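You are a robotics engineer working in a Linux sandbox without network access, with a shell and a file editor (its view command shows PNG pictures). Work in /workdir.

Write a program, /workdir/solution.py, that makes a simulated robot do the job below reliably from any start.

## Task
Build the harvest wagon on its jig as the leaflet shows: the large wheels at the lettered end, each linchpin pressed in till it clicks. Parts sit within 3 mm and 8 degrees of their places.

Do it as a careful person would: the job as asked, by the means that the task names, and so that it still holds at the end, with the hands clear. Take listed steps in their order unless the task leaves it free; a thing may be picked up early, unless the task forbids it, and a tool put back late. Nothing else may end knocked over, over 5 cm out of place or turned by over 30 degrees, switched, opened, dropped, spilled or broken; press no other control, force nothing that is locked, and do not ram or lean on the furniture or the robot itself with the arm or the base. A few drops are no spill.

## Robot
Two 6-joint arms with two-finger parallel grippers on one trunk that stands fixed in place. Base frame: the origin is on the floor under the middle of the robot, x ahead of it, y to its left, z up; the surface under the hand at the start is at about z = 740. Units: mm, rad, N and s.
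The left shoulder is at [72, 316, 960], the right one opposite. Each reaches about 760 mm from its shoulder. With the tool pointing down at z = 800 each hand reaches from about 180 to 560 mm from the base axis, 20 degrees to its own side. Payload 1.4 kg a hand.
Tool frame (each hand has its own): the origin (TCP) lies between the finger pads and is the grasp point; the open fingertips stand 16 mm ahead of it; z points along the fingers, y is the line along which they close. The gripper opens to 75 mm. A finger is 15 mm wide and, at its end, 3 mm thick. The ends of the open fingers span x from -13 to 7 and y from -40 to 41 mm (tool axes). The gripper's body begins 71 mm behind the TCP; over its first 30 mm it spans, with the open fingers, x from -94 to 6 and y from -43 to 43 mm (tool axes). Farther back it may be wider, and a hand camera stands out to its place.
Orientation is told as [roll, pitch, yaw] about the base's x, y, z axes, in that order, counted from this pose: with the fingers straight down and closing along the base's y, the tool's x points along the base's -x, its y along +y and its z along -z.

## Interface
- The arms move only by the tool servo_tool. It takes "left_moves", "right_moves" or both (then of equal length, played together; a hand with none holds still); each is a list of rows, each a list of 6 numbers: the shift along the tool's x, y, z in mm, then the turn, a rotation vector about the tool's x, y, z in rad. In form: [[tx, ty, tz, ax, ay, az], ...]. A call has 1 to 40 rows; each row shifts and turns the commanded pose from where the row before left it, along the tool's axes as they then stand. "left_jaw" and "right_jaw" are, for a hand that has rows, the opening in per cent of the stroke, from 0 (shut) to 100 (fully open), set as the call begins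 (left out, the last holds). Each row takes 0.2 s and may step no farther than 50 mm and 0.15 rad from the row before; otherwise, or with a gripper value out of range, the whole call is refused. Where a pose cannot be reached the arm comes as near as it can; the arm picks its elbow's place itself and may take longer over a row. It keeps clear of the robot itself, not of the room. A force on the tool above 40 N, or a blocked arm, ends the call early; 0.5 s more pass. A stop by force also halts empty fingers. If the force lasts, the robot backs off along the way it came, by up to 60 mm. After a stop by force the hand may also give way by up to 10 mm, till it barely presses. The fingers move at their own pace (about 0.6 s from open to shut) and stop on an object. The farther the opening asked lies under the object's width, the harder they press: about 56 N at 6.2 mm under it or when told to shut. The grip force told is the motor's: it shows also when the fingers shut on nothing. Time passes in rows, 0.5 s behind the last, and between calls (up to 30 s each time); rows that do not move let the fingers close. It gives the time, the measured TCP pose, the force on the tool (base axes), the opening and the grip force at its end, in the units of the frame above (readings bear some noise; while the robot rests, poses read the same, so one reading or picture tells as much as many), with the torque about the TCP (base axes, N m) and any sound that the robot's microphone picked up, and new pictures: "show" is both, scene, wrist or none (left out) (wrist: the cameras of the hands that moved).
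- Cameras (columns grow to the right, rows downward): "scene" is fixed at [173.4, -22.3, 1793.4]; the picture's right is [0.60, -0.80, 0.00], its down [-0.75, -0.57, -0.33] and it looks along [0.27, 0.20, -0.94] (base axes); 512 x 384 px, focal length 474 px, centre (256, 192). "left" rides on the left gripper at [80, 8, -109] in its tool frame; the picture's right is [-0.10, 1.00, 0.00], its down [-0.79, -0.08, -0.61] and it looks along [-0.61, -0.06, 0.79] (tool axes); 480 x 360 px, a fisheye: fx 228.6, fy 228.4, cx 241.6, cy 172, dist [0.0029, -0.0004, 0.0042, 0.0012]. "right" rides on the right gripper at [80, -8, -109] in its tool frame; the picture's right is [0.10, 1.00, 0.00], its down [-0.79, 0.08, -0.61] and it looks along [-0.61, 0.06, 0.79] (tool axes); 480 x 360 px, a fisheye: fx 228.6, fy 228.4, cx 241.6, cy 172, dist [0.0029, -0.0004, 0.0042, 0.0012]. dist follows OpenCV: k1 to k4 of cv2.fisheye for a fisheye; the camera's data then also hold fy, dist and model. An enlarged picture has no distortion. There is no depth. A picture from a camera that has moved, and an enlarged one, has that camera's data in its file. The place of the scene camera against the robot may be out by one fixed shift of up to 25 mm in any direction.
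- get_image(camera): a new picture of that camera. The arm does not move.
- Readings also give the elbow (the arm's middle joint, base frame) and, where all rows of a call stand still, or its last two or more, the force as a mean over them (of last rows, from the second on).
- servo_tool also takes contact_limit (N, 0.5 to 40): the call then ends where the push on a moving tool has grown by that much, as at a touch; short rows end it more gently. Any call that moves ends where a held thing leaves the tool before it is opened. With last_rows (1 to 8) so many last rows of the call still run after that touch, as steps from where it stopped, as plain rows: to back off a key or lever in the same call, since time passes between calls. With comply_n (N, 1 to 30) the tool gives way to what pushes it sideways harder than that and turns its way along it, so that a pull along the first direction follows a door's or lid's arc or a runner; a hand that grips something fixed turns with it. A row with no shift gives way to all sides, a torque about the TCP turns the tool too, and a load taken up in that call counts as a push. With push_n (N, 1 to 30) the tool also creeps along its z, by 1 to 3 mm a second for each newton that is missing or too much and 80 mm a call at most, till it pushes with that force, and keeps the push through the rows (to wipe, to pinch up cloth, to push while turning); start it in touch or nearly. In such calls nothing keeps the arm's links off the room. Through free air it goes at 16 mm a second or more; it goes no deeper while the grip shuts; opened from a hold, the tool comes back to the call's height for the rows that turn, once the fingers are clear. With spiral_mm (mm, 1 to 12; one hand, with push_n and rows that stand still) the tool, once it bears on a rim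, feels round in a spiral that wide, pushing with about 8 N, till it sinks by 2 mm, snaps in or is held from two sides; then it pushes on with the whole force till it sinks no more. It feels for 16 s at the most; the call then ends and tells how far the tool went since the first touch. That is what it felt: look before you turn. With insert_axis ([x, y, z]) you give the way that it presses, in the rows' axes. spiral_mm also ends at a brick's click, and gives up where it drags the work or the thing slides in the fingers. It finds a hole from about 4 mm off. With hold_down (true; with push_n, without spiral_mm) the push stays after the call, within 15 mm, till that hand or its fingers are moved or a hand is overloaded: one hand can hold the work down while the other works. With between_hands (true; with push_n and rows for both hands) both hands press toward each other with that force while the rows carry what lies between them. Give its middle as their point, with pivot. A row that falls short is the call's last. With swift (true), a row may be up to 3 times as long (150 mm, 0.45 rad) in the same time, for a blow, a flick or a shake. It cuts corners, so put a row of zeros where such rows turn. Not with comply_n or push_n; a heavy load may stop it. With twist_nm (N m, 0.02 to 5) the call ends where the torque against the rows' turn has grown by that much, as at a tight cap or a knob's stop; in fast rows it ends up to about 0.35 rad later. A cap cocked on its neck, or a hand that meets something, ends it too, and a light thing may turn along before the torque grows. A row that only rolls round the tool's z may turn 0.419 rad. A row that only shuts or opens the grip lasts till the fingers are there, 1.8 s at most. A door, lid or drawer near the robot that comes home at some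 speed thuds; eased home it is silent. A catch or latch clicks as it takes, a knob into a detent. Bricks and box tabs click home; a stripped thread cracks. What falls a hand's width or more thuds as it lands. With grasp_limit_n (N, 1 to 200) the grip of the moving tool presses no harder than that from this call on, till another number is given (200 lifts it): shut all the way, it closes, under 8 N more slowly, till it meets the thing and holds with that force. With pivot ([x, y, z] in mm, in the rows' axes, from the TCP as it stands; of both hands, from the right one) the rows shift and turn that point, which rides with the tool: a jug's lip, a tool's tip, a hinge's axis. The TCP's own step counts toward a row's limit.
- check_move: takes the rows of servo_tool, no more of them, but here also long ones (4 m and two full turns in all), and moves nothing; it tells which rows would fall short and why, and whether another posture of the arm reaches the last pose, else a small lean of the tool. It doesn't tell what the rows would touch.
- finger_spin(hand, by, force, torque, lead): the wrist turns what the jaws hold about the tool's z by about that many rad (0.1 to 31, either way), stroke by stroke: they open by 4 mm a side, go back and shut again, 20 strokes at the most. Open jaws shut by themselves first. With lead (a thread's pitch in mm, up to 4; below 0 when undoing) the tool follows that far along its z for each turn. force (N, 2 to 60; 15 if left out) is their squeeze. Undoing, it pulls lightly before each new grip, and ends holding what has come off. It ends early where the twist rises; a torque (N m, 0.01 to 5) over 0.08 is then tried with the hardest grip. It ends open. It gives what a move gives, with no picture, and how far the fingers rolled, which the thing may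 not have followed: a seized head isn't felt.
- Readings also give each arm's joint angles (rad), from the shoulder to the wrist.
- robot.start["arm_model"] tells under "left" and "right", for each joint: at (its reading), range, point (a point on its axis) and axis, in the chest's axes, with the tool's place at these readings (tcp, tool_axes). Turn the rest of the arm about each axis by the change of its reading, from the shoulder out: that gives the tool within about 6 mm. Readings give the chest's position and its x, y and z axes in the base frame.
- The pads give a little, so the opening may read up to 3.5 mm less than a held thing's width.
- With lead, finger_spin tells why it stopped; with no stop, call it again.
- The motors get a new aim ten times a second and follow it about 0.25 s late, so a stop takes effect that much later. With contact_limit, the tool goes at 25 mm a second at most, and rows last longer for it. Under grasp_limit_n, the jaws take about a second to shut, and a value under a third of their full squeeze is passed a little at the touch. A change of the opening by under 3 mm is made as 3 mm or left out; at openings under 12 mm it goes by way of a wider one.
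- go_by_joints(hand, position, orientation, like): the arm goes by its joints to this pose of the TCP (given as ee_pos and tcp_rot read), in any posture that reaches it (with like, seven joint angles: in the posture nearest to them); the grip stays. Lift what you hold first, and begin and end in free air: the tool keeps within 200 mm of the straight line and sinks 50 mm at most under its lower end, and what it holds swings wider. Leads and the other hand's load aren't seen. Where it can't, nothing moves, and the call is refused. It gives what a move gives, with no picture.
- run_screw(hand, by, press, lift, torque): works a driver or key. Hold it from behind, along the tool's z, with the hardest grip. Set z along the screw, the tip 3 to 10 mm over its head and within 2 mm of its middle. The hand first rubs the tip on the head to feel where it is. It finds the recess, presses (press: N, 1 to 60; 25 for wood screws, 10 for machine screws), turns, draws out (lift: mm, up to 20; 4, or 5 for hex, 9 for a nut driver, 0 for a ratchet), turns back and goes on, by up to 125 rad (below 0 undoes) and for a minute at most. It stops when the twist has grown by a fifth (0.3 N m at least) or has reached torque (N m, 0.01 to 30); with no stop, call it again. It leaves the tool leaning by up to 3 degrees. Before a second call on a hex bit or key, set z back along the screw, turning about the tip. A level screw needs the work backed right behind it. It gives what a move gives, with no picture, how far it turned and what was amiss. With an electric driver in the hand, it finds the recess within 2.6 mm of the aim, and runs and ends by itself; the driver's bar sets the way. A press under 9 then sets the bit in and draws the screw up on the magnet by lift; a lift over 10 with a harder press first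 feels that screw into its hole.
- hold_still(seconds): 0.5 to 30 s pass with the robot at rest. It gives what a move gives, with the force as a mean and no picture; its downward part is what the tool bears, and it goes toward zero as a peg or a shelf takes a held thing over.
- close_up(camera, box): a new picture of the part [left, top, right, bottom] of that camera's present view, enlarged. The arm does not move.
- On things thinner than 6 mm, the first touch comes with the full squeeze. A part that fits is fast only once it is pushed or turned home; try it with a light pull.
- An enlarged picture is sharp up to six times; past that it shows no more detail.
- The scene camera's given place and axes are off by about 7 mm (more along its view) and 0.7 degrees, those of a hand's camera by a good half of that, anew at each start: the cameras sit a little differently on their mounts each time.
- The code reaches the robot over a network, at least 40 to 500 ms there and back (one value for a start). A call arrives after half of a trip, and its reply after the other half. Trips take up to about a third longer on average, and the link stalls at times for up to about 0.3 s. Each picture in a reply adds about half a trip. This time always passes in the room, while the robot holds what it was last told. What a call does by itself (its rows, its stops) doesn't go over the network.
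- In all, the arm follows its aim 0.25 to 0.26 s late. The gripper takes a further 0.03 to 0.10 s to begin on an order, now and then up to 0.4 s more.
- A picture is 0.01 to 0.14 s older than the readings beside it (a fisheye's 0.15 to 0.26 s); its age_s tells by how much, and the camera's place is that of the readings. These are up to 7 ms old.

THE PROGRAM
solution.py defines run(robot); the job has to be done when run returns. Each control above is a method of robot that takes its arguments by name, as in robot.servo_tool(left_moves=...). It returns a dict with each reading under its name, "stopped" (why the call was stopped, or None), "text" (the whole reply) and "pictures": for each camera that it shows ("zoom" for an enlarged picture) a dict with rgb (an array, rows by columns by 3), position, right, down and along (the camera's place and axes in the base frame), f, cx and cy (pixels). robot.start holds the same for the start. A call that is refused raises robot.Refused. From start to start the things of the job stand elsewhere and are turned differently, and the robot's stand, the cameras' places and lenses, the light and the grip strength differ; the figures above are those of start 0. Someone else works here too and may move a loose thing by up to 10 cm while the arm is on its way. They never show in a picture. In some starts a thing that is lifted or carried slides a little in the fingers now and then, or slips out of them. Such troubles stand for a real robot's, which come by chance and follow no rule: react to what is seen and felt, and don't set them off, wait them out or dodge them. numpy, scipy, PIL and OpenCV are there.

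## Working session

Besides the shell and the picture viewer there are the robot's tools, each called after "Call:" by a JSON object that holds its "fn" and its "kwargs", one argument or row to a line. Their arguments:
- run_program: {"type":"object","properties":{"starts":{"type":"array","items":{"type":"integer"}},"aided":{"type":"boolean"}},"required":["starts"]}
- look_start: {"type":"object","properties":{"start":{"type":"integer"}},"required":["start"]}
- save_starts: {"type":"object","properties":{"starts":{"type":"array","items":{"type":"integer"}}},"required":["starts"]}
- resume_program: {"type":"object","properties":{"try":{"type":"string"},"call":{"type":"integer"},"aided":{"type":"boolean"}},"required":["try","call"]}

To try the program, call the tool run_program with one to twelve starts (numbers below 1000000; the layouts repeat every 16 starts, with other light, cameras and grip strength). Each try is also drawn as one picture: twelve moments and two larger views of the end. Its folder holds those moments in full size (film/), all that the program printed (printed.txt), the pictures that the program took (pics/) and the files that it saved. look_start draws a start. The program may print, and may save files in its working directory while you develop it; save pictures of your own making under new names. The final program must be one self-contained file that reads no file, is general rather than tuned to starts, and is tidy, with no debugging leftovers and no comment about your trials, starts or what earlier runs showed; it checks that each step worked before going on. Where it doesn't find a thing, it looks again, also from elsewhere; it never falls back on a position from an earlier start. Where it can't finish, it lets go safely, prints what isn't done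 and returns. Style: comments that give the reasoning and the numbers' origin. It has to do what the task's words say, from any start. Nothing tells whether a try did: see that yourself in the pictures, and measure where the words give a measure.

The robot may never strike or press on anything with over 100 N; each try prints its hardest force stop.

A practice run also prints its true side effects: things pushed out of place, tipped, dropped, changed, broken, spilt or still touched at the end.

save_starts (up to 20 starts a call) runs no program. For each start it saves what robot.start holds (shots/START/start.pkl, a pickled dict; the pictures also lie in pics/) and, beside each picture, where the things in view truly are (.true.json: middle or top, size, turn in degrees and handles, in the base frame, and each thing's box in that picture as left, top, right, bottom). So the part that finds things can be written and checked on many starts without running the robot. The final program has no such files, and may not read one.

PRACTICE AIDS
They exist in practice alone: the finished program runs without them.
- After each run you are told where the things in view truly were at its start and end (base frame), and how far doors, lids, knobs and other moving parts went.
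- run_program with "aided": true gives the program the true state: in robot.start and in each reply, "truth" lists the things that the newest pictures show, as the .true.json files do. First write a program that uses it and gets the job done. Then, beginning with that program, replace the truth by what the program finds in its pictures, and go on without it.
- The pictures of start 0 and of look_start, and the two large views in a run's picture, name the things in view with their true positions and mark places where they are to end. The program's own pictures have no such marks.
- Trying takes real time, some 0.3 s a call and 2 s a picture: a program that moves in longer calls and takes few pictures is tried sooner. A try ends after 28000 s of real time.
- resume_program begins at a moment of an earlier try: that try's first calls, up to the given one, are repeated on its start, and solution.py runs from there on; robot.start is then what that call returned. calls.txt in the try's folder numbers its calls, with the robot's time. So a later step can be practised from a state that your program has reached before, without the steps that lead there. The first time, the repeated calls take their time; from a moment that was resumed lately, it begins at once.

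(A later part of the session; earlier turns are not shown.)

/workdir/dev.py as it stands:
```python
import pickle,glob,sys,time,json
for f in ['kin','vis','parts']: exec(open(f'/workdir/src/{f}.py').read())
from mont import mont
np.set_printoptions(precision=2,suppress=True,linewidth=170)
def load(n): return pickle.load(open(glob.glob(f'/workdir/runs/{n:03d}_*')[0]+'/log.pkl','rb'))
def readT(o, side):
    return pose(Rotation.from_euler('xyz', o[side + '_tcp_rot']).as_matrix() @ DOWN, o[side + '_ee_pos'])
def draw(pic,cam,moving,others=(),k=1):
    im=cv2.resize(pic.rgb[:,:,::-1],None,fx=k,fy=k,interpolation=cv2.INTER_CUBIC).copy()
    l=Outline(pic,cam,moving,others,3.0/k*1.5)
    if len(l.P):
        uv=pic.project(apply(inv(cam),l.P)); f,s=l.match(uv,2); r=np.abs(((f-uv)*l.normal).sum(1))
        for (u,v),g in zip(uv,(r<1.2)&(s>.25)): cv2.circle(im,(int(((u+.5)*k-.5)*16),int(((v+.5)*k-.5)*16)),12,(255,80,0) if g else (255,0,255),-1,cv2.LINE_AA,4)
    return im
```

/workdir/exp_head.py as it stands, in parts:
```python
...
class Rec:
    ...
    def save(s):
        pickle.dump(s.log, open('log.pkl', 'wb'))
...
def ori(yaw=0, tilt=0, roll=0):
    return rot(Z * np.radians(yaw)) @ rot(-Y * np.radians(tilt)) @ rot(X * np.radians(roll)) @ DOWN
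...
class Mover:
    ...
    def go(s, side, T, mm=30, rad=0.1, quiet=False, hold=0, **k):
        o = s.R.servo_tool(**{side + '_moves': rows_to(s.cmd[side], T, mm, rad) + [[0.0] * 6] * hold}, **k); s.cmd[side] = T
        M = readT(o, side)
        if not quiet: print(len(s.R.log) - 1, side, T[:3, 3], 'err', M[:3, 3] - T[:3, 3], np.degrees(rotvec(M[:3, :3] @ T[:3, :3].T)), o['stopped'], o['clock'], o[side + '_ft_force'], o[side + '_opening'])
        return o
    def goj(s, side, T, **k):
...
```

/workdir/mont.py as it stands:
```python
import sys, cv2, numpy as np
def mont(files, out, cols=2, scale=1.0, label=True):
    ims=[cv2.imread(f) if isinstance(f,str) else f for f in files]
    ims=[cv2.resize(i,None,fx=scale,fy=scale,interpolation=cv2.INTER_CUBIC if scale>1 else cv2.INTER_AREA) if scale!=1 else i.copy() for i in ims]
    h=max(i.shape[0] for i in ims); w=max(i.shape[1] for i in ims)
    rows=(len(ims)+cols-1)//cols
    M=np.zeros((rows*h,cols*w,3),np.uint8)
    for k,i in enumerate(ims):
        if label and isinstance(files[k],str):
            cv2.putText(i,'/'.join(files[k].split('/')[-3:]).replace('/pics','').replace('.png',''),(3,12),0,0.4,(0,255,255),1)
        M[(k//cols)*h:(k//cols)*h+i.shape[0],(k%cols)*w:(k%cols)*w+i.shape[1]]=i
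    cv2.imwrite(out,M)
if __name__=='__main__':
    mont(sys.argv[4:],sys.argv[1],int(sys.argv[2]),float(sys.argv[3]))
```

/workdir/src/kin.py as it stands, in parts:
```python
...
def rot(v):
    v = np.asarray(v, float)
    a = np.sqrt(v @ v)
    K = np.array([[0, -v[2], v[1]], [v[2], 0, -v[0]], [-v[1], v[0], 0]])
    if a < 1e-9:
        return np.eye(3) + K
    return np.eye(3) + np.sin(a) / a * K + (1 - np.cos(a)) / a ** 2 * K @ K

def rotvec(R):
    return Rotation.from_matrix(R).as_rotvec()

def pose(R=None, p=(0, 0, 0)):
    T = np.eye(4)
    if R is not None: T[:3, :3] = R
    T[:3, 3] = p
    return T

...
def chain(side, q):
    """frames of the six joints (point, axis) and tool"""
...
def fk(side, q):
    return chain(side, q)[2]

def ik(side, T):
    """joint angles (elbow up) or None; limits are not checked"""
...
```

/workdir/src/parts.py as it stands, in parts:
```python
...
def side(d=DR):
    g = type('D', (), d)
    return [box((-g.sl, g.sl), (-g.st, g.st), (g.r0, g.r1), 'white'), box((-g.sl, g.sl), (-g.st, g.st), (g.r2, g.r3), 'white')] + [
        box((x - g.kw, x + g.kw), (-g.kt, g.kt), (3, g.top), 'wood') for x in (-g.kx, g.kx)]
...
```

View /workdir/v/a.png

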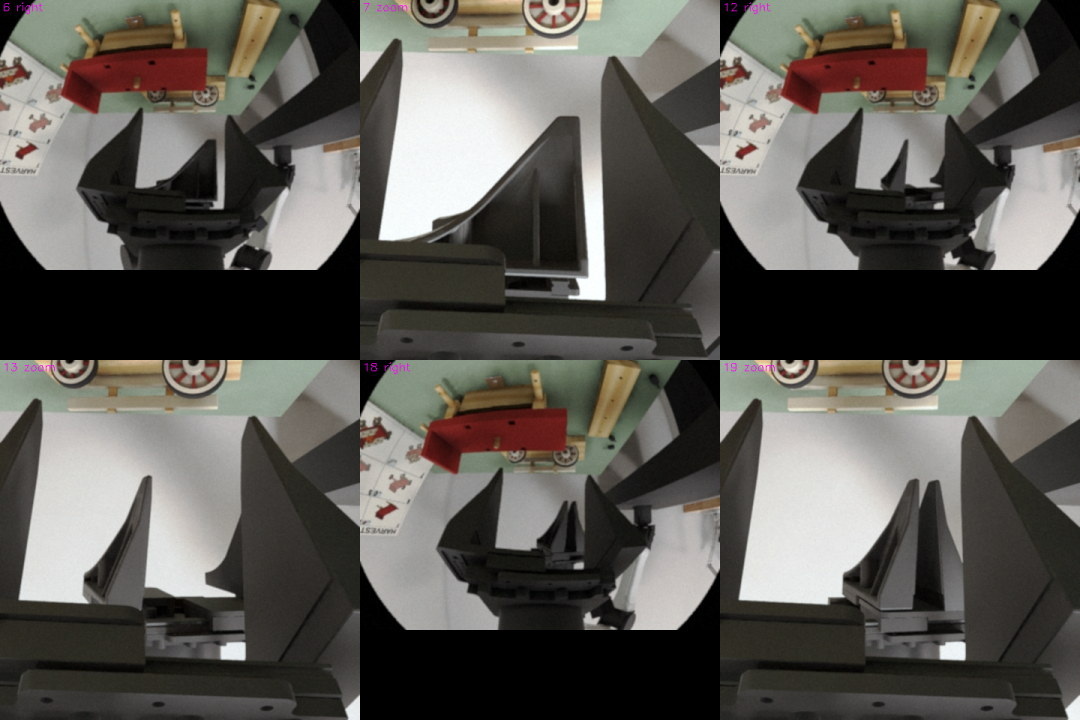

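```bash
cd /workdir && cat > truth.py <<'E'
import json,glob,numpy as np
def truth(n):
    out={}; 
    for f in sorted(glob.glob(f'/workdir/shots/{n}/pics/*.true.json')):
        d=json.load(open(f))
        for k,v in d.items():
            if isinstance(v,list):
                for x in v:
                    if isinstance(x,dict) and 'name' in x and ('centre' in x or 'top' in x):
                        out[(x['name'],tuple(x.get('centre',x.get('top'))))]=x
    return list(out.values())
E
python - <<'E'
import sys; sys.path.insert(0,'/workdir')
from truth import *
d=json.load(open(sorted(glob.glob('/workdir/shots/0/pics/*scene*.true.json'))[0])); print({k:(len(v) if hasattr(v,'__len__') else v) for k,v in d.items()})
for n in range(16):
    T=truth(n); s=f'{n:2d} '
    for x in sorted(T,key=lambda x:x['name']):
        if 'brown' in x['name']: continue
        c=np.array(x.get('centre',x.get('top'))); dl=np.hypot(c[0]-60,c[1]-300); dr=np.hypot(c[0]-60,c[1]+300)
        nm={'large wheel':'L','small wheel':'s','stake side':'K','wagon pumpkin':'P','linchpin':'p'}.get(x['name'],x['name'][:8])
        s+=f"{nm}({c[0]:.0f},{c[1]:.0f}{',up' if nm=='p' and c[2]>750 else ''}|{'l' if dl<dr else 'r'}{min(dl,dr):.0f}) "
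    print(s)
E
```

```text
{'time_s': 0.0, 'things': 16}
 0 L(469,406|l423) L(410,33|l440) p(299,202,up|l258) p(436,300|l376) p(351,225|l301) p(321,61|l354) s(572,368|l516) s(520,30|l533) K(544,442|l504) K(466,-28|r489) P(507,-170|r466) 
 1 L(509,396|l459) L(397,85|l400) p(256,232|l207) p(403,333|l345) p(283,154|l267) p(290,35|l351) linchpin(320,220|l272) s(617,419|l570) s(502,54|l506) K(554,467|l521) K(435,11|l473) P(612,35|l612) 
 2 L(462,351|l405) L(301,22|l368) p(312,238|l260) p(231,244|l180) p(210,164|l202) p(245,108|l267) s(565,390|l513) s(410,33|l440) K(495,428|l453) K(365,-32|r406) P(521,-4|r548) 
 3 L(442,363|l387) L(320,20|l382) p(282,336|l225) p(342,338|l285) p(320,148,up|l301) p(347,105|l347) s(544,405|l495) s(428,37|l452) K(473,441|l436) K(386,-30|r423) P(548,27|l559) 
 4 L(514,443|l476) L(426,132|l403) p(320,292,up|l260) p(392,416|l352) p(285,201|l246) p(283,135|l277) s(618,480|l586) s(536,125|l507) K(549,519|l536) K(481,68|l481) P(479,-38|r494) 
 5 L(359,349|l303) L(467,16|l496) p(321,200|l280) p(447,291|l387) p(305,151|l287) p(387,15|l434) linchpin(370,170|l336) s(469,344|l411) s(576,30|l582) K(419,407|l375) K(532,-36|r541) P(728,71|l706) wheel ra(418,377|l366) 
 6 L(331,103|l335) L(324,-194|r284) p(230,120|l248) p(231,79|l279) p(216,-92|r260) p(246,-161|r232) linchpin(270,-30|r342) s(441,114|l424) s(434,-190|r390) K(383,169|l349) K(384,-252|r328) wagon be(457,-30|r480) P(591,-276|r532) wheel ra(383,-222|r332) wheel ra(386,139|l364) 
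 7 L(375,437|l344) L(338,89|l349) p(254,383|l211) p(305,375|l256) p(324,220,up|l276) p(294,197|l256) s(472,385|l421) s(447,77|l447) K(454,463|l426) K(389,23|l430) P(602,-37|r602) 
 8 L(412,443|l380) L(447,87|l442) p(331,284|l271) p(410,290|l350) p(342,152|l318) s(515,481|l490) s(554,110|l529) K(445,519|l443) K(516,41|l524) P(729,36|l719) 
 9 L(468,234|l413) L(389,-66|r404) p(316,224|l267) p(366,261|l308) p(261,26|l340) p(288,-73|r322) s(577,222|l523) s(498,-82|r489) K(532,287|l472) K(438,-134|r413) P(610,-155|r569) 
10 L(429,314|l369) L(326,-37|r374) p(357,167|l325) p(383,235|l329) p(261,110|l277) p(267,51|l324) linchpin(320,120|l316) s(537,335|l478) s(436,-35|r460) K(475,384|l423) K(385,-96|r384) wagon be(508,120|l483) P(441,-204|r393) wheel ra(385,-66|r400) wheel ra(480,354|l423) 
11 L(376,319|l317) L(454,-6|r492) p(334,199|l292) p(381,237,up|l327) p(382,149,up|l356) p(321,53|l359) s(485,335|l426) s(558,-44|r560) K(425,387|l375) K(488,-82|r480) P(695,20|l694) 
12 L(396,152|l367) L(336,-201|r293) p(301,138|l290) p(224,102|l257) p(232,-173|r214) p(308,2|l388) linchpin(270,-30|r342) s(505,166|l465) s(446,-204|r398) K(446,219|l394) K(393,-263|r335) wagon be(457,-30|r480) P(560,-184|r513) wheel ra(450,189|l405) wheel ra(394,-233|r341) 
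13 L(432,192|l387) L(301,-115|r304) p(229,79|l278) p(240,283|l181) p(225,27|l319) p(298,55,up|l342) linchpin(292,121|l293) s(542,195|l493) s(404,-76|r411) K(489,254|l431) K(377,-150|r351) P(631,-167|r586) 
14 L(450,351|l393) L(620,10|l631) p(396,275|l337) p(448,47|l463) p(398,62|l413) s(556,382|l503) s(722,-30|r715) K(489,425|l447) K(652,-67|r636) P(418,-26|r451) 
15 L(375,392|l328) L(337,15|l397) p(228,196|l198) p(305,279|l246) p(234,132|l242) p(311,99|l322) s(484,381|l432) s(447,25|l475) K(439,446|l406) K(400,-39|r429) P(559,0|r582) 
```

```bash
cd /workdir && cat t4.py | head -40; cat > t8.py <<'E'
from dev import *
for run in (3,6):
  L=load(run); side='left'
  cmd=readT(L[0][2],side); D=[];Tq=[];MV=[]; qp=ik(side,cmd)
  for n,k,o in L[1:]:
    if n!='servo_tool' or side+'_moves' not in k: continue
    for r in k[side+'_moves']: cmd=cmd@pose(rot(r[3:]),r[:3])
    M=readT(o,side)
    if o['stopped'] or 'out of reach' in o['text']: cmd=M; print('reset',o['text'][:200]); continue
    q=ik(side,M); qc=ik(side,cmd); pts,ax,T=chain(side,q)
    J=np.c_[np.cross(ax,T[:3,3]-pts)/1000,ax]
    tau=J@np.r_[o[side+'_ft_force'],o[side+'_wrist_torque']]
    D.append(qc-q);Tq.append(tau);MV.append(q-qp);qp=q
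  D=np.array(D);Tq=np.array(Tq);MV=np.array(MV)
  for j in range(6):
    p=np.polyfit(D[:,j],Tq[:,j],1); s=np.abs(MV[:,j])>.003
    c=np.polyfit(np.sign(MV[s,j]),D[s,j]*1e3,1)
    print(run,j,'k',p.round(2),'corr',np.corrcoef(D[:,j],Tq[:,j])[0,1].round(2),'band,centre',c,'sd',np.std(D[s,j]*1e3-np.polyval(c,np.sign(MV[s,j]))).round(2),s.sum())
print(L[40][2]['text']); print({k:v for k,v in L[40][2].items() if k not in('text','pictures')})
E
python t8.py
```

```text
from dev import *
L=load(5); Wg=wagon(); T0=pose(None,(429.5,-30,740))
obs={'left':[],'right':[]}
for i in [13,19,25,31,37,43,49,57,62,67,72,77,90,96,102,108,114,120]:
    side='left' if i<88 else 'right'
    pics=[Picture(list(L[j][2]['pictures'].values())[0]) for j in range(i,i+(3 if 50<i<88 else 4))]
    cam=pics[0].told; tc=readT(L[i][2],side); F=[(fingers(75,3),tc)]
    f=Fit([(pics[0],cam)],[(Wg,T0)],F,cam[:3,3],[10,10,10,.08,.08,.08],search=30,rounds=(8,6,4,3,2))
    T=f.motion@T0
    g=Fit([(p,cam) for p in pics[1:]],[(Wg,T)],F,cam[:3,3],[10,10,10,.08,.08,.08],rounds=(10,6,4,3))
    T2=g.motion@T
    a=T0@inv(T)@cam; b=T0@inv(T2)@cam
    q=ik(side,tc)
    print(i,round(f.agreement,2),round(g.agreement,2),g.count,'fish-zoom',(inv(b)@a)[:3,3],np.degrees(rotvec((inv(b)@a)[:3,:3])),'mount',(inv(tc)@cam)[:3,3],np.sqrt(np.diag(g.covariance))[:3])
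    obs[side].append((q,cam,b if g.count>200 else a, inv(tc)@cam))
for side in obs:
    O=obs[side]
    def rows(q,cam):
        p,a,T=chain(side,q)
        J=np.array([np.r_[np.cross(a[k],cam[:3,3]-p[k]),a[k]] for k in range(6)]).T
        mass=[(1,(p[1]+p[2])/2,1.4),(2,(p[2]+p[3])/2,1.1),(3,p[4],.5),(5,apply(T,(-44,0,-90)),.9)]
        tau=np.array([sum(m*9.81e-3*np.cross(c-p[k],-Z)@a[k] for j,c,m in mass if j>=k) for k in range(6)])
        return J,tau,T
    for name in ['off','off+grav','off+grav+mount']:
        A=[];b=[]
        for q,cam,tr,_ in O:
            J,tau,T=rows(q,cam); R=T[:3,:3]
            M=np.c_[J*.03,J*tau*(.005 if 'grav' in name else 0),np.kron(np.eye(2),R)*np.array([2,2,2,.005,.005,.005])*('mount' in name),np.eye(6)[:,:3]*1.0]
            w=np.array([1,1,1,200,200,200]); A.append(M*w[:,None]); b.append(np.r_[tr[:3,3]-cam[:3,3],rotvec(tr[:3,:3]@cam[:3,:3].T)]*w)
        A=np.vstack(A);b=np.concatenate(b); x=np.linalg.solve(A.T@A+np.eye(A.shape[1]),A.T@b); r=(b-A@x).reshape(-1,6)
        print(side,name,'rms',r.std(0)*[1,1,1,57.3/200,57.3/200,57.3/200],'off',np.degrees(x[:6]*.03),'grav',x[6:12]*5,x[12:15]*2)
    print(r*[1,1,1,57.3/200,57.3/200,57.3/200])
3 0 k [-1.05  0.02] corr -0.01 band,centre [0.57 1.05] sd 1.48 9
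3 1 k [19.75  0.24] corr 0.2 band,centre [4.15 3.55] sd 3.71 11
3 2 k [-127.2    -0.28] corr -0.52 band,centre [ 2.94 -3.48] sd 3.64 19
3 3 k [39.8   0.07] corr 0.25 band,centre [2.64 0.29] sd 3.04 10
3 4 k [ 4.36 -0.04] corr 0.17 band,centre [-1.99 -1.99] sd 10.34 2
3 5 k [-7.41 -0.01] corr -0.31 band,centre [ 1.94 -1.95] sd 2.36 7
reset clock: 98.1
left_ee_pos: [397.9, 53.4, 829.6]
left_tcp_rot: [0.003, -0.255, -0.353]
left_ft_force: [1.2, 0.0, -0.4]
left_wrist_torque: [0.0, 0.0, -0.04]
left_opening: 30.0
left_finger_force: 0.0
left_
6 0 k [-37.37  -0.05] corr -0.34 band,centre [1.31 0.16] sd 1.94 25
6 1 k [19.28  0.08] corr 0.24 band,centre [6.45 1.34] sd 3.58 18
6 2 k [-153.72   -0.4 ] corr -0.6 band,centre [ 2.89 -3.34] sd 3.73 32
6 3 k [56.41 -0.03] corr 0.35 band,centre [3.57 0.58] sd 3.43 26
6 4 k [13.44 -0.03] corr 0.4 band,centre [0.57 4.48] sd 3.34 3
6 5 k [-9.35 -0.01] corr -0.34 band,centre [ 2.79 -0.82] sd 1.86 17
clock: 39.3
left_ee_pos: [402.0, 48.0, 831.2]
left_tcp_rot: [-0.005, -0.265, -0.349]
left_ft_force: [-5.9, 3.9, -1.5]
left_wrist_torque: [-0.1, -0.09, -0.04]
left_opening: 30.0
left_finger_force: 0.1
left_joint angles: [0.634, 0.62, 0.0, 1.6, 0.667, 1.639, 0.276]
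left_elbow: [200.0, 197.0, 1175.0]
right_ee_pos: [300.5, -327.6, 948.7]
right_tcp_rot: [0.005, 0.0, 0.007]
right_ft_force: [-0.1, -0.2, -0.2]
right_wrist_torque: [0.03, -0.04, 0.03]
right_opening: 75.2
right_finger_force: 0.0
right_joint angles: [-0.099, 0.061, 0.0, 1.888, 1.194, 1.566, -0.106]
right_elbow: [95.9, -304.0, 1224.1]
left joints allow a turn about the tool's z of: [2.443, -1.745]
chest position: [-0.0, -0.2, 960.0]
chest axes: [[1.0, 0.0, 0.0], [0.0, 1.0, 0.0], [0.0, 0.0, 1.0]]
{'stopped': None, 'clock': 39.3, 'left_ee_pos': [402.0, 48.0, 831.2], 'left_tcp_rot': [-0.005, -0.265, -0.349], 'left_ft_force': [-5.9, 3.9, -1.5], 'left_wrist_torque': [-0.1, -0.09, -0.04], 'left_opening': 30.0, 'left_finger_force': 0.1, 'left_joint angles': [0.634, 0.62, 0.0, 1.6, 0.667, 1.639, 0.276], 'left_elbow': [200.0, 197.0, 1175.0], 'right_ee_pos': [300.5, -327.6, 948.7], 'right_tcp_rot': [0.005, 0.0, 0.007], 'right_ft_force': [-0.1, -0.2, -0.2], 'right_wrist_torque': [0.03, -0.04, 0.03], 'right_opening': 75.2, 'right_finger_force': 0.0, 'right_joint angles': [-0.099, 0.061, 0.0, 1.888, 1.194, 1.566, -0.106], 'right_elbow': [95.9, -304.0, 1224.1], "left joints allow a turn about the tool's z of": [2.443, -1.745], 'chest position': [-0.0, -0.2, 960.0], 'chest axes': [[1.0, 0.0, 0.0], [0.0, 1.0, 0.0], [0.0, 0.0, 1.0]]}/workdir/t8.py:17: RankWarning: Polyfit may be poorly conditioned
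  c=np.polyfit(np.sign(MV[s,j]),D[s,j]*1e3,1)
```

```bash
cd /workdir
cat > e4.py <<'E'
def run(robot):
    R = Rec(robot); M = Mover(R); rng = np.random.default_rng(1)
    def step(side, q, **k):
        return M.go(side, fk(side, q), quiet=True, **k)
    try:
        for T in (pose(ori(-60, 10), (400, 150, 900)), pose(ori(-20, 40), (600, 100, 880))):
            M.goj('left', T); q0 = ik('left', T)
            seq = list(range(0, 13, 2)) + list(range(10, -13, -2)) + list(range(-10, 7, 2)) + [-12, 12, -6, 6, 0]
            for d in seq:
                o = step('left', q0 + d * 1e-3 * np.array([1, 1, -1, 1, 1, 1]))
                print(d, (ik('left', readT(o, 'left')) - q0) * 1e3 * np.array([1, 1, -1, 1, 1, 1]), o['left_ft_force'], o['clock'])
        # two hands close together
        M.goj('left', pose(ori(90), (300, 60, 900)))
        B = pose(rot(X * H) @ ori(0), (300, -60, 900)); print(ik('right', B))
        M.goj('right', pose(ori(0), (300, -200, 950)))
        M.goj('right', pose(B[:3, :3], (300, -150, 900)))
        M.goj('right', B)
        print(R.check_move(right_moves=[[0, 0, 5, 0, 0, 0]] * 30)['text'])
        R.get_image(camera='right'); R.get_image(camera='left'); R.get_image(camera='scene')
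        M.goj('right', pose(B[:3, :3], (300, -200, 950)))
        # press on the table
        T = pose(ori(0), (330, 260, 800)); M.goj('left', pose(ori(0), (330, 260, 900))); M.go('left', T, left_jaw=0)
        for z in range(790, 720, -3):
            o = M.go('left', pose(ori(0), (330, 260, z)), quiet=True)
            m = readT(o, 'left')
            print(z, m[:3, 3], (ik('left', M.cmd['left']) - ik('left', m)) * 1e3, o['left_ft_force'], o['left_wrist_torque'], o['stopped'])
            if o['stopped'] or o['left_ft_force'][2] > 28: break
    finally:
        R.save()
E
cat src/kin.py exp_head.py e4.py > solution.py
```

```text
(no output)
```

Call:
{"fn": "run_program", "kwargs": {
  "starts": [6]
}}

```text
start 6: the program crashed; ended at 67 s after 69 calls; force stops 0; side effects: none; picture: runs/007_start6/film.png
truly, at the start (base frame, mm): large wheel middle [331.0, 103.0, 775.0], turned -174.0 degrees; small wheel middle [441.0, 114.0, 769.0], turned 6.0 degrees; stake side middle [383.0, 169.0, 769.0], turned -84.0 degrees; large wheel middle [324.0, -194.0, 775.0], turned -178.0 degrees; small wheel middle [434.0, -190.0, 769.0], turned 2.0 degrees; stake side middle [384.0, -252.0, 769.0], turned -88.0 degrees; wagon pumpkin middle [591.0, -276.0, 766.0], turned -6.0 degrees; linchpin middle [230.0, 120.0, 745.0], turned 28.0 degrees; linchpin middle [231.0, 79.0, 745.0], turned 137.0 degrees; linchpin middle [216.0, -92.0, 745.0], turned 137.0 degrees; linchpin middle [246.0, -161.0, 745.0], turned 35.0 degrees; linchpin block middle [270.0, -30.0, 748.0], turned -90.0 degrees; wagon bed middle [457.0, -30.0, 805.0], turned -90.0 degrees; wheel rack middle [383.0, -222.0, 748.0], turned -88.0 degrees; wheel rack middle [386.0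, 139.0, 748.0], turned -84.0 degrees
truly, at the end (base frame, mm): large wheel middle [331.0, 103.0, 775.0], turned -174.0 degrees; small wheel middle [441.0, 114.0, 769.0], turned 6.0 degrees; stake side middle [383.0, 169.0, 769.0], turned -84.0 degrees; large wheel middle [324.0, -194.0, 775.0], turned -178.0 degrees; small wheel middle [434.0, -190.0, 769.0], turned 2.0 degrees; stake side middle [384.0, -252.0, 769.0], turned -88.0 degrees; wagon pumpkin middle [591.0, -276.0, 766.0], turned -6.0 degrees; linchpin middle [230.0, 120.0, 745.0], turned 28.0 degrees; linchpin middle [231.0, 79.0, 745.0], turned 137.0 degrees; linchpin middle [216.0, -92.0, 745.0], turned 137.0 degrees; linchpin middle [246.0, -161.0, 745.0], turned 35.0 degrees; wagon bed middle [457.0, -30.0, 805.0], turned -90.0 degrees; linchpin block middle [270.0, -30.0, 748.0], turned -90.0 degrees; wheel rack middle [386.0, 139.0, 748.0], turned -84.0 degrees; wheel rack middle [383.0, -222.0, 748.0], turned -88.0 degrees
, -1.1, -1.5] 48.8
-12 [ -9.75  -4.51 -11.8  -10.16  -7.75 -12.76] [1.9, -1.9, 0.8] 49.7
-10 [ -9.65  -4.76 -11.83  -9.95  -6.39 -11.15] [2.9, -2.3, 0.0] 50.5
-8 [ -8.77  -2.96  -0.71   2.36  -5.1  -12.03] [-4.8, 1.7, -0.1] 51.3
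-6 [ -6.42  -5.49  -5.34  -1.74  -4.88 -11.75] [6.9, -1.8, 0.8] 52.1
-4 [ -6.05  -5.49  -6.94  -3.34  -5.64 -11.47] [1.2, 0.3, 0.5] 53.0
-2 [-4.04 -4.8  -5.73 -2.82 -4.35 -9.93] [0.2, 0.2, -0.4] 53.8
0 [-4.16 -4.94 -5.98 -2.92 -3.2  -6.2 ] [0.4, -0.1, 0.2] 54.6
2 [-1.2  -4.69 -6.34 -3.53 -1.3  -3.93] [2.7, -1.0, 2.0] 55.4
4 [ 1.62 -4.8  -5.72 -2.8  -0.13 -2.54] [1.0, 0.6, 0.9] 56.3
6 [ 1.55  0.39  4.81  9.55 -0.36  2.03] [-1.9, 1.3, 1.1] 57.1
-12 [ -8.55  -7.32 -19.08 -13.62  -9.97 -11.85] [4.9, -1.9, 0.8] 57.9
12 [ 7.1   4.61 10.24  5.81  5.82  9.32] [-5.4, 2.3, 0.0] 58.8
-6 [-3.34  2.32 -1.29 -5.49 -7.39 -4.04] [1.9, -1.3, 0.2] 59.6
6 [3.28 3.55 2.44 6.02 2.83 9.54] [-0.8, -0.4, 0.5] 60.4
0 [-0.84  0.93 -5.12 -4.93 -0.37  5.55] [1.9, -1.2, 0.3] 61.2
Traceback (most recent call last):
  File "solution.py", line 140, in run
    M.goj('left', pose(ori(90), (300, 60, 900)))
    ~~~~~^^^^^^^^^^^^^^^^^^^^^^^^^^^^^^^^^^^^^^^
  File "solution.py", line 125, in goj
    if o['stopped'] or 'out of reach' in o['text']: raise RuntimeError(o['text'])
                                                    ^^^^^^^^^^^^^^^^^^^^^^^^^^^^^
RuntimeError: clock: 67.2
left_ee_pos: [322.7, 52.9, 899.0]
left_tcp_rot: [-0.054, 0.028, 1.402]
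left_ft_force: [4.3, -3.0, 0.7]
left_wrist_torque: [0.0, 0.01, -0.05]
left_opening: 75.2
left_finger_force: 0.1
left_joint angles: [0.646, 0.246, 0.0, 1.881, 0.955, 1.571, 2.047]
left_elbow: [127.0, 248.9, 1216.0]
left hand out of reach, approached as far as the arm can: row 27 (row 27: joint 6 at its end (1 is at the shoulder); short by 5.0 mm and 0.035 rad)
right_ee_pos: [283.4, -176.4, 1027.7]
right_tcp_rot: [0.011, -0.004, 0.0]
right_ft_force: [0.2, -0.4, 0.3]
right_wrist_torque: [-0.03, -0.03, 0.01]
right_opening: 75.2
right_finger_force: 0.1
right_joint angles: [0.428, 0.093, 0.0, 1.536, 1.504, 1.562, 0.428]
right_elbow: [101.0, -281.4, 1222.9]
left joints allow a turn about the tool's z of: [4.189, 0.0]
chest position: [-0.0, -0.2, 960.0]
chest axes: [[1.0, 0.0, 0.0], [0.0, 1.0, 0.0], [0.0, 0.0, 1.0]]
```

```bash
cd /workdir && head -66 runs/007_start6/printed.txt
```

```text
0 [ 3.05 -0.52  1.89  5.36  5.52  4.88] [-0.6, -0.6, 0.8] 5.0
2 [ 3.05 -0.52  1.89  5.36  5.52  4.88] [-0.7, 0.0, 0.7] 5.8
4 [ 5.1  -1.57 -0.04  3.9   6.35  4.98] [-0.5, 0.7, 0.7] 6.7
6 [ 5.1  -1.57 -0.04  3.9   6.35  4.98] [0.6, 0.1, 0.6] 7.5
8 [ 5.15  1.83  4.79 10.35  6.13  4.55] [-2.4, 1.7, -1.3] 8.3
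10 [5.78 1.35 3.32 8.66 5.38 3.27] [-1.3, 0.3, 0.5] 9.2
12 [ 9.85  8.15 10.83 14.99  9.6   4.8 ] [-1.9, 0.7, 0.3] 10.0
10 [ 7.44  8.93 11.22 12.98  8.42  4.54] [-2.8, 1.9, -0.5] 10.8
8 [ 8.25  8.97 11.69 13.32  8.53  5.35] [-0.4, -0.3, 0.2] 11.6
6 [ 8.25  8.97 11.69 13.32  8.53  5.35] [-0.3, 0.2, 0.3] 12.5
4 [4.69 4.82 1.85 5.14 3.29 6.01] [4.8, -3.1, 2.2] 13.3
2 [5.67 5.57 2.44 5.99 5.38 6.88] [0.6, 0.2, 0.8] 14.1
0 [ 1.57  3.31 -3.08 -0.56  1.32  4.13] [3.0, -1.1, 0.9] 14.9
-2 [ 2.31  5.06 -1.02  1.33  2.54  4.71] [1.9, -1.1, -0.7] 15.8
-4 [0.59 5.5  0.42 1.93 3.14 3.05] [0.9, -0.2, -0.2] 16.6
-6 [-2.83  3.96 -0.83  0.18 -0.97  1.84] [7.2, -3.9, 0.5] 17.4
-8 [-6.09  4.44 -0.53  0.32 -1.42 -1.4 ] [0.4, -0.7, 0.0] 18.2
-10 [-5.85  4.59 -0.31  0.37 -1.38 -1.16] [1.0, -1.2, -0.1] 19.1
-12 [-8.95 -5.23 -8.21 -7.97 -2.45 -6.14] [-1.5, 0.7, -1.0] 19.9
-10 [-7.73 -5.33 -8.35 -7.93 -2.56 -6.91] [2.2, -1.7, 0.0] 20.7
-8 [-7.86 -5.73 -9.34 -8.5  -2.58 -7.04] [2.0, -0.5, -0.1] 21.5
-6 [-4.11 -4.43 -9.2  -6.53 -0.04 -5.65] [-3.5, 1.6, -0.8] 22.4
-4 [ -4.98  -5.83 -10.74  -8.25  -1.31  -6.34] [-0.9, 0.1, 0.5] 23.2
-2 [ -4.98  -5.91 -10.46  -7.88  -1.31  -6.34] [0.0, -0.4, -1.1] 24.0
0 [ -2.53  -6.42 -11.19  -8.35  -0.95  -3.9 ] [-0.4, -0.1, -0.2] 24.8
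2 [-0.62  0.11 -1.03  1.6  -1.26 -3.65] [-1.6, 1.1, -0.1] 25.7
4 [-0.97  0.22 -0.48  2.09 -1.31 -3.99] [-1.1, 1.8, 0.1] 26.5
6 [6.71 0.46 0.04 2.27 5.89 7.52] [0.0, 1.0, -1.1] 27.3
-12 [ -4.96  -6.83  -9.55  -5.81  -6.89 -10.28] [7.7, -2.5, 1.3] 28.2
12 [10.41  2.36  4.65  6.03  9.74 11.07] [-2.4, 1.3, -1.1] 29.1
-6 [ 0.7   0.15 -1.88 -2.92  2.22  1.96] [5.4, -3.2, 0.2] 29.9
6 [5.17 3.2  2.27 4.5  7.22 4.76] [-4.1, 1.8, -0.9] 30.7
0 [2.91 3.19 2.78 4.7  4.13 2.56] [-1.0, 1.0, -1.4] 31.5
0 [ 2.47 -3.08  0.47 10.67 -4.07 -7.27] [-2.7, 0.9, -0.1] 34.6
2 [ 3.49  0.15  4.13 11.1  -3.42 -6.48] [-2.1, 1.3, -0.1] 35.4
4 [ 5.55  2.74  7.09 11.5   2.99  1.27] [-8.5, 3.2, -0.3] 36.2
6 [6.03 1.05 4.76 8.85 1.96 2.41] [-1.3, 0.2, -1.3] 37.1
8 [7.36 0.65 4.47 8.96 2.8  3.43] [-1.6, 1.4, 0.1] 37.9
10 [7.11 0.91 4.92 9.16 2.64 3.23] [-1.4, 1.4, -0.9] 38.7
12 [ 7.66  8.08 17.23 20.29  2.75  8.34] [-3.5, 0.7, -0.8] 39.7
10 [ 7.42  6.31 13.94 16.78  2.98  7.36] [-3.7, 1.3, 0.4] 40.5
8 [ 8.44  6.4  14.77 15.57  7.38  6.58] [6.8, -2.2, 0.6] 41.3
6 [ 4.17  6.98 15.14 17.3   2.56  5.62] [0.7, -1.1, 0.7] 42.1
4 [ 3.29  7.1  15.75 17.79  1.99  4.94] [-0.1, 0.1, 0.3] 43.0
2 [ 3.65  5.84 13.04 15.36  3.51  6.75] [0.2, -0.4, 0.0] 43.8
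0 [ 2.18  1.83 -3.59 -0.26  3.88  7.13] [-1.6, -0.5, -0.7] 44.6
-2 [ 1.56  2.97 -0.77  1.44  5.49  6.66] [-0.9, 0.1, -0.1] 45.4
-4 [-1.62  3.15  0.76  2.74  0.98 -1.18] [1.8, -2.0, 0.2] 46.3
-6 [-3.44  2.89 -0.92  1.32 -0.18 -2.58] [1.7, -2.1, -0.7] 47.1
-8 [-3.51  3.21  0.05  1.97 -0.23 -2.63] [0.5, -1.1, -0.9] 47.9
-10 [-6.65  3.   -0.31  1.81 -2.23 -5.05] [0.2, -1.1, -1.5] 48.8
-12 [ -9.75  -4.51 -11.8  -10.16  -7.75 -12.76] [1.9, -1.9, 0.8] 49.7
-10 [ -9.65  -4.76 -11.83  -9.95  -6.39 -11.15] [2.9, -2.3, 0.0] 50.5
-8 [ -8.77  -2.96  -0.71   2.36  -5.1  -12.03] [-4.8, 1.7, -0.1] 51.3
-6 [ -6.42  -5.49  -5.34  -1.74  -4.88 -11.75] [6.9, -1.8, 0.8] 52.1
-4 [ -6.05  -5.49  -6.94  -3.34  -5.64 -11.47] [1.2, 0.3, 0.5] 53.0
-2 [-4.04 -4.8  -5.73 -2.82 -4.35 -9.93] [0.2, 0.2, -0.4] 53.8
0 [-4.16 -4.94 -5.98 -2.92 -3.2  -6.2 ] [0.4, -0.1, 0.2] 54.6
2 [-1.2  -4.69 -6.34 -3.53 -1.3  -3.93] [2.7, -1.0, 2.0] 55.4
4 [ 1.62 -4.8  -5.72 -2.8  -0.13 -2.54] [1.0, 0.6, 0.9] 56.3
6 [ 1.55  0.39  4.81  9.55 -0.36  2.03] [-1.9, 1.3, 1.1] 57.1
-12 [ -8.55  -7.32 -19.08 -13.62  -9.97 -11.85] [4.9, -1.9, 0.8] 57.9
12 [ 7.1   4.61 10.24  5.81  5.82  9.32] [-5.4, 2.3, 0.0] 58.8
-6 [-3.34  2.32 -1.29 -5.49 -7.39 -4.04] [1.9, -1.3, 0.2] 59.6
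6 [3.28 3.55 2.44 6.02 2.83 9.54] [-0.8, -0.4, 0.5] 60.4
0 [-0.84  0.93 -5.12 -4.93 -0.37  5.55] [1.9, -1.2, 0.3] 61.2
```

```bash
cd /workdir && cat > t9.py <<'E'
from dev import *
L=load(7); side='left'
cmd=readT(L[0][2],side); Mp=cmd; qp=None
for i,(n,k,o) in enumerate(L[1:68],1):
    c0=cmd
    for r in k[side+'_moves']: cmd=cmd@pose(rot(r[3:]),r[:3])
    M=readT(o,side); q=np.delete(o['left_joint angles'],2); qc=ik(side,cmd)
    print(i,'dcmd',cmd[:3,3]-c0[:3,3],'moved',M[:3,3]-Mp[:3,3],'err',M[:3,3]-cmd[:3,3],np.linalg.norm(M[:3,3]-cmd[:3,3]).round(1),'rot',(rotvec(M[:3,:3]@cmd[:3,:3].T)*1e3).round(0),'q-qc',((q-qc)*1e3).round(0))
    Mp=M
E
python t9.py | sed -n 1,67p
```

```text
1 dcmd [ 131.7   92.7 -107.3] moved [ 131.7   92.7 -105.7] err [ 0.  -0.   1.6] 1.6 rot [ 4. -3.  3.] q-qc [ 4. -2. -2.  3.  7.  5.]
2 dcmd [-0.  0.  0.] moved [-0.9  0.  -0.9] err [-0.9 -0.   0.7] 1.1 rot [6. 1. 3.] q-qc [ 2. -2. -0.  3.  6.  3.]
3 dcmd [-0.24 -0.42 -0.19] moved [0. 0. 0.] err [-0.66  0.42  0.89] 1.2 rot [ 3. -0.  2.] q-qc [ 0. -4.  3.  1.  4.  1.]
4 dcmd [-0.24 -0.42 -0.19] moved [-0.4 -0.5 -0.1] err [-0.81  0.33  0.99] 1.3 rot [ 1. -2.  0.] q-qc [ 1. -6.  5. -1.  2.  1.]
5 dcmd [-0.24 -0.42 -0.19] moved [0. 0. 0.] err [-0.57  0.75  1.18] 1.5 rot [-1. -4. -0.] q-qc [-1. -8.  7. -3. -0. -3.]
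6 dcmd [-0.24 -0.41 -0.19] moved [-0.3  0.1  0. ] err [-0.63  1.26  1.38] 2.0 rot [-2. -0. -1.] q-qc [-3. -6.  2.  2. -2. -5.]
7 dcmd [-0.24 -0.41 -0.19] moved [-0.1 -0.3 -0.2] err [-0.48  1.38  1.37] 2.0 rot [-5. -2. -3.] q-qc [-5. -6.  6. -0. -4. -7.]
8 dcmd [-0.25 -0.41 -0.19] moved [-0.1 -0.9 -0.5] err [-0.34  0.89  1.06] 1.4 rot [-1.  0. -5.] q-qc [-1. -3. -1.  5. -1. -7.]
9 dcmd [0.25 0.41 0.19] moved [ 0.8  0.4 -0.2] err [0.22 0.88 0.67] 1.1 rot [-1.  1. -3.] q-qc [-3.  1. -3.  6. -1. -5.]
10 dcmd [0.24 0.41 0.19] moved [-0.1 -0.3  0.1] err [-0.13  0.16  0.58] 0.6 rot [ 2.  2. -3.] q-qc [ 1.  1. -5.  6.  1. -3.]
11 dcmd [0.24 0.41 0.19] moved [0. 0. 0.] err [-0.37 -0.25  0.38] 0.6 rot [ 4.  3. -3.] q-qc [ 3.  3. -7.  8.  3. -1.]
12 dcmd [0.24 0.42 0.19] moved [-0.5  0.7 -1. ] err [-1.11  0.03 -0.81] 1.4 rot [1. 4. 1.] q-qc [ 1.  1.  2.  1. -0.  1.]
13 dcmd [0.24 0.42 0.19] moved [-0.1  0.  -0.1] err [-1.46 -0.38 -1.11] 1.9 rot [6. 6. 2.] q-qc [ 3.  5. -0.  5.  4.  3.]
14 dcmd [0.24 0.42 0.19] moved [ 0.5  0.8 -0.6] err [-1.2 -0.  -1.9] 2.2 rot [3. 5. 3.] q-qc [2. 5. 1. 2. 2. 3.]
15 dcmd [0.24 0.42 0.2 ] moved [ 0.  -0.1 -0.1] err [-1.44 -0.52 -2.2 ] 2.7 rot [7. 8. 3.] q-qc [ 4.  7. -1.  4.  4.  5.]
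16 dcmd [0.24 0.42 0.2 ] moved [0.6 0.6 0.2] err [-1.08 -0.33 -2.19] 2.5 rot [10.  8.  3.] q-qc [ 4.  9. -3.  6.  6.  6.]
17 dcmd [0.24 0.42 0.2 ] moved [0.4 0.5 0.2] err [-0.92 -0.25 -2.19] 2.4 rot [8. 9. 5.] q-qc [ 3. 10. -5.  6.  5.  8.]
18 dcmd [0.24 0.42 0.2 ] moved [ 0.6  1.1 -0.1] err [-0.56  0.43 -2.49] 2.6 rot [11. 10.  6.] q-qc [ 3. 13. -7.  8.  8.  6.]
19 dcmd [0.24 0.42 0.2 ] moved [ 0.  -0.1  0. ] err [-0.8  -0.08 -2.68] 2.8 rot [13. 12.  6.] q-qc [ 5. 15. -9. 10. 10.  8.]
20 dcmd [0.24 0.42 0.2 ] moved [0.8 0.9 1.5] err [-0.24  0.4  -1.38] 1.5 rot [11.  3.  4.] q-qc [ 2.  7. -4.  5.  9.  5.]
21 dcmd [-0.24 -0.42 -0.2 ] moved [-0.2 -0.4  0. ] err [-0.2   0.42 -1.18] 1.3 rot [9. 2. 2.] q-qc [ 1.  5. -0.  1.  9.  3.]
22 dcmd [-0.24 -0.42 -0.2 ] moved [-0.1  0.1 -0.1] err [-0.06  0.93 -1.09] 1.4 rot [6. 1. 2.] q-qc [-1.  3.  2. -1.  5.  1.]
23 dcmd [-0.24 -0.42 -0.2 ] moved [-0.9 -0.7 -0.4] err [-0.72  0.65 -1.29] 1.6 rot [ 7.  1. -1.] q-qc [ 3.  1.  4.  1.  6. -1.]
24 dcmd [-0.24 -0.42 -0.2 ] moved [0.1 0.1 0.1] err [-0.38  1.17 -0.99] 1.6 rot [ 3. -1. -1.] q-qc [-1. -1.  6. -3.  3. -3.]
25 dcmd [-0.24 -0.42 -0.2 ] moved [0.  0.  0.1] err [-0.14  1.58 -0.7 ] 1.7 rot [ 0. -2. -1.] q-qc [-3. -3.  8. -5.  1. -5.]
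26 dcmd [-0.24 -0.42 -0.2 ] moved [-0.5 -0.8  0. ] err [-0.4  1.2 -0.5] 1.4 rot [-2. -3. -1.] q-qc [-3. -5. 10. -7. -1. -5.]
27 dcmd [-0.24 -0.42 -0.19] moved [-0.1 -0.8  0.2] err [-0.26  0.82 -0.11] 0.9 rot [-2.  1. -3.] q-qc [-4. -2.  3. -0. -3. -7.]
28 dcmd [-0.24 -0.42 -0.19] moved [0.1 0.1 0.1] err [0.09 1.33 0.19] 1.3 rot [-5. -0. -4.] q-qc [-6. -4.  5. -2. -5. -9.]
29 dcmd [-0.24 -0.42 -0.19] moved [-1.  -1.8  0.1] err [-0.67 -0.05  0.48] 0.8 rot [-2. -3.  1.] q-qc [-1. -6.  7. -4. -0.  1.]
30 dcmd [2.17 3.75 1.76] moved [1.1 2.6 0.1] err [-1.74 -1.2  -1.18] 2.4 rot [ 8.  6. -5.] q-qc [ 7.  5. -2.  5.  5.  1.]
31 dcmd [-2.9  -4.99 -2.34] moved [-1.2 -3.5  0.4] err [-0.04  0.29  1.56] 1.6 rot [-6. -7.  0.] q-qc [-1. -8.  8. -5. -1.  0.]
32 dcmd [2.19 3.74 1.75] moved [ 1.6  2.2 -0.9] err [-0.62 -1.25 -1.09] 1.8 rot [9. 2. 2.] q-qc [ 6.  6. -3.  2.  8.  8.]
33 dcmd [-1.45 -2.5  -1.17] moved [-1.1 -0.5  0. ] err [-0.27  0.75  0.08] 0.8 rot [ 1. -1. -0.] q-qc [-1. -2.  2. -1.  1. -1.]
34 dcmd [0.73 1.25 0.58] moved [0.3 0.3 0.1] err [-0.7 -0.2 -0.4] 0.8 rot [6. 3. 0.] q-qc [ 4.  4. -2.  5.  6.  3.]
35 dcmd [200. -50. -20.] moved [198.  -51.7 -19.2] err [-2.7 -1.9  0.4] 3.3 rot [  5.   6. -12.] q-qc [ 4. -3.  1. 10. -2. -7.]
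36 dcmd [-0. -0.  0.] moved [0.3 0.9 0.2] err [-2.4 -1.   0.6] 2.7 rot [  4.   6. -11.] q-qc [ 2. -4.  1. 10. -4. -8.]
37 dcmd [-0.37 -0.83 -0.62] moved [ 0.4 -0.7 -0.5] err [-1.63 -0.87  0.72] 2.0 rot [  3.   4. -11.] q-qc [  0.  -3.  -1.   8.  -6. -10.]
38 dcmd [-0.37 -0.83 -0.62] moved [ 0.3 -0.6 -0.4] err [-0.96 -0.64  0.93] 1.5 rot [ 2.  3. -4.] q-qc [ 1. -1. -2.  6. -1. -4.]
39 dcmd [-0.37 -0.83 -0.62] moved [-0.1 -0.5  0.4] err [-0.69 -0.31  1.95] 2.1 rot [-1. -0. -5.] q-qc [-1. -5.  2.  2. -5. -6.]
40 dcmd [-0.37 -0.83 -0.62] moved [-0.3 -0.6  0.1] err [-0.62 -0.08  2.67] 2.7 rot [-2. -2. -6.] q-qc [-1. -7.  4.  0. -5. -4.]
41 dcmd [-0.38 -0.83 -0.62] moved [0.1 0.1 0. ] err [-0.14  0.84  3.28] 3.4 rot [-3. -4. -7.] q-qc [-3. -9.  6. -2. -7. -8.]
42 dcmd [-0.38 -0.83 -0.61] moved [ 0.1 -0.6 -0.8] err [0.34 1.07 3.1 ] 3.3 rot [-5.  1. -4.] q-qc [-5. -6. -1.  5. -9. -5.]
43 dcmd [0.38 0.83 0.61] moved [0.1 0.2 0.2] err [0.06 0.44 2.68] 2.7 rot [-4.  1. -4.] q-qc [-3. -4. -3.  7. -7. -3.]
44 dcmd [0.38 0.83 0.62] moved [0.5 0.  0.4] err [ 0.18 -0.38  2.47] 2.5 rot [ 0. -1. -2.] q-qc [-1. -4. -5.  5.  0. -3.]
45 dcmd [0.37 0.83 0.62] moved [ 0.3  1.7 -0.4] err [0.11 0.49 1.45] 1.5 rot [-1.  4. -1.] q-qc [-1.  0. -7.  9. -1.  1.]
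46 dcmd [0.37 0.83 0.62] moved [0.2 0.4 0.1] err [-0.06  0.06  0.93] 0.9 rot [-0.  6.  0.] q-qc [ 0.  2. -9. 11.  1.  3.]
47 dcmd [0.37 0.83 0.62] moved [-0.1  0.   0. ] err [-0.53 -0.77  0.32] 1.0 rot [0. 6. 3.] q-qc [  2.   4. -11.  13.   3.   5.]
48 dcmd [0.37 0.83 0.62] moved [-0.4  1.1 -2. ] err [-1.3 -0.5 -2.3] 2.7 rot [0. 5. 6.] q-qc [2. 3. 1. 1. 5. 7.]
49 dcmd [0.37 0.83 0.62] moved [0.5 0.5 0.2] err [-1.17 -0.83 -2.72] 3.1 rot [3. 7. 8.] q-qc [ 2.  5. -1.  3.  7.  7.]
50 dcmd [0.36 0.83 0.62] moved [0.6 1.3 0.3] err [-0.93 -0.37 -3.04] 3.2 rot [5. 8. 3.] q-qc [ 2.  7. -3.  5.  3.  2.]
51 dcmd [0.36 0.83 0.62] moved [ 0.2  0.9 -0.3] err [-1.09 -0.3  -3.95] 4.1 rot [ 6. 10.  4.] q-qc [ 3.  9. -5.  7.  5.  3.]
52 dcmd [0.36 0.84 0.62] moved [0.1 0.  0.1] err [-1.35 -1.14 -4.47] 4.8 rot [ 7. 11.  5.] q-qc [ 5. 11. -7.  9.  7.  5.]
53 dcmd [0.36 0.84 0.62] moved [0.5 1.5 0. ] err [-1.2  -0.47 -5.09] 5.3 rot [ 8. 13.  5.] q-qc [ 3. 13. -9. 11.  8.  5.]
54 dcmd [0.35 0.84 0.62] moved [0.5 1.1 1.4] err [-1.05 -0.21 -4.31] 4.4 rot [ 7.  7. -0.] q-qc [2. 6. 1. 1. 6. 0.]
55 dcmd [-0.35 -0.84 -0.62] moved [0.  0.1 0.1] err [-0.7   0.73 -3.59] 3.7 rot [6. 6. 1.] q-qc [ 0.  4.  3. -1.  4. -2.]
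56 dcmd [-0.36 -0.84 -0.62] moved [ 0.1 -0.3  1.6] err [-0.25  1.26 -1.37] 1.9 rot [ 7.  6. -0.] q-qc [-1.  4. -7.  9.  2. -4.]
57 dcmd [-0.36 -0.84 -0.62] moved [-0.6 -1.2  0.2] err [-0.49  0.9  -0.55] 1.2 rot [ 6.  2. -3.] q-qc [-1.  0. -0.  4.  2. -6.]
58 dcmd [-0.36 -0.83 -0.62] moved [-0.2 -0.3 -0.4] err [-0.33  1.43 -0.34] 1.5 rot [ 4.  1. -5.] q-qc [-3.  0. -0.  2. -2. -8.]
59 dcmd [-0.36 -0.83 -0.62] moved [-0.2 -1.   0. ] err [-0.17  1.27  0.28] 1.3 rot [ 3. -1. -6.] q-qc [-3. -2.  2.  0. -2. -8.]
60 dcmd [-0.37 -0.83 -0.62] moved [0.  0.1 0. ] err [0.2 2.2 0.9] 2.4 rot [ 1. -2. -3.] q-qc [-3. -4.  4. -2. -2. -5.]
61 dcmd [-0.37 -0.83 -0.62] moved [-0.5 -1.4 -0.2] err [0.07 1.63 1.32] 2.1 rot [-0. -4. -3.] q-qc [-4. -6.  8. -4. -3. -5.]
62 dcmd [-0.37 -0.83 -0.62] moved [-0.5 -1.4  0.2] err [-0.06  1.06  2.13] 2.4 rot [-1. -6. -5.] q-qc [-2. -8. 10. -6. -5. -7.]
63 dcmd [-0.37 -0.83 -0.62] moved [-0.3 -0.1 -0.5] err [0.01 1.79 2.25] 2.9 rot [-3.  0. -3.] q-qc [-4. -7.  3.  2. -7. -4.]
64 dcmd [3.26 7.5  5.56] moved [ 0.9  4.8 -1.7] err [-2.35 -0.91 -5.01] 5.6 rot [ 5.  9. -2.] q-qc [ 3.  6.  6. -3.  3.  0.]
65 dcmd [-4.4  -9.98 -7.41] moved [ 0.  -7.8  1.8] err [2.04 1.27 4.2 ] 4.8 rot [ -7. -10.  -1.] q-qc [-5. -8.  2. -7. -6. -3.]
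66 dcmd [3.33 7.47 5.55] moved [ 1.1  4.3 -1.6] err [-0.19 -1.9  -2.95] 3.5 rot [-1.  5. -2.] q-qc [ 3.  7. -5.  0.  0.  3.]
67 dcmd [-2.2  -4.99 -3.71] moved [-2.4 -2.  -0.7] err [-0.39  1.09  0.05] 1.2 rot [-4.  3.  3.] q-qc [-4. -2.  3.  0. -3.  3.]
```

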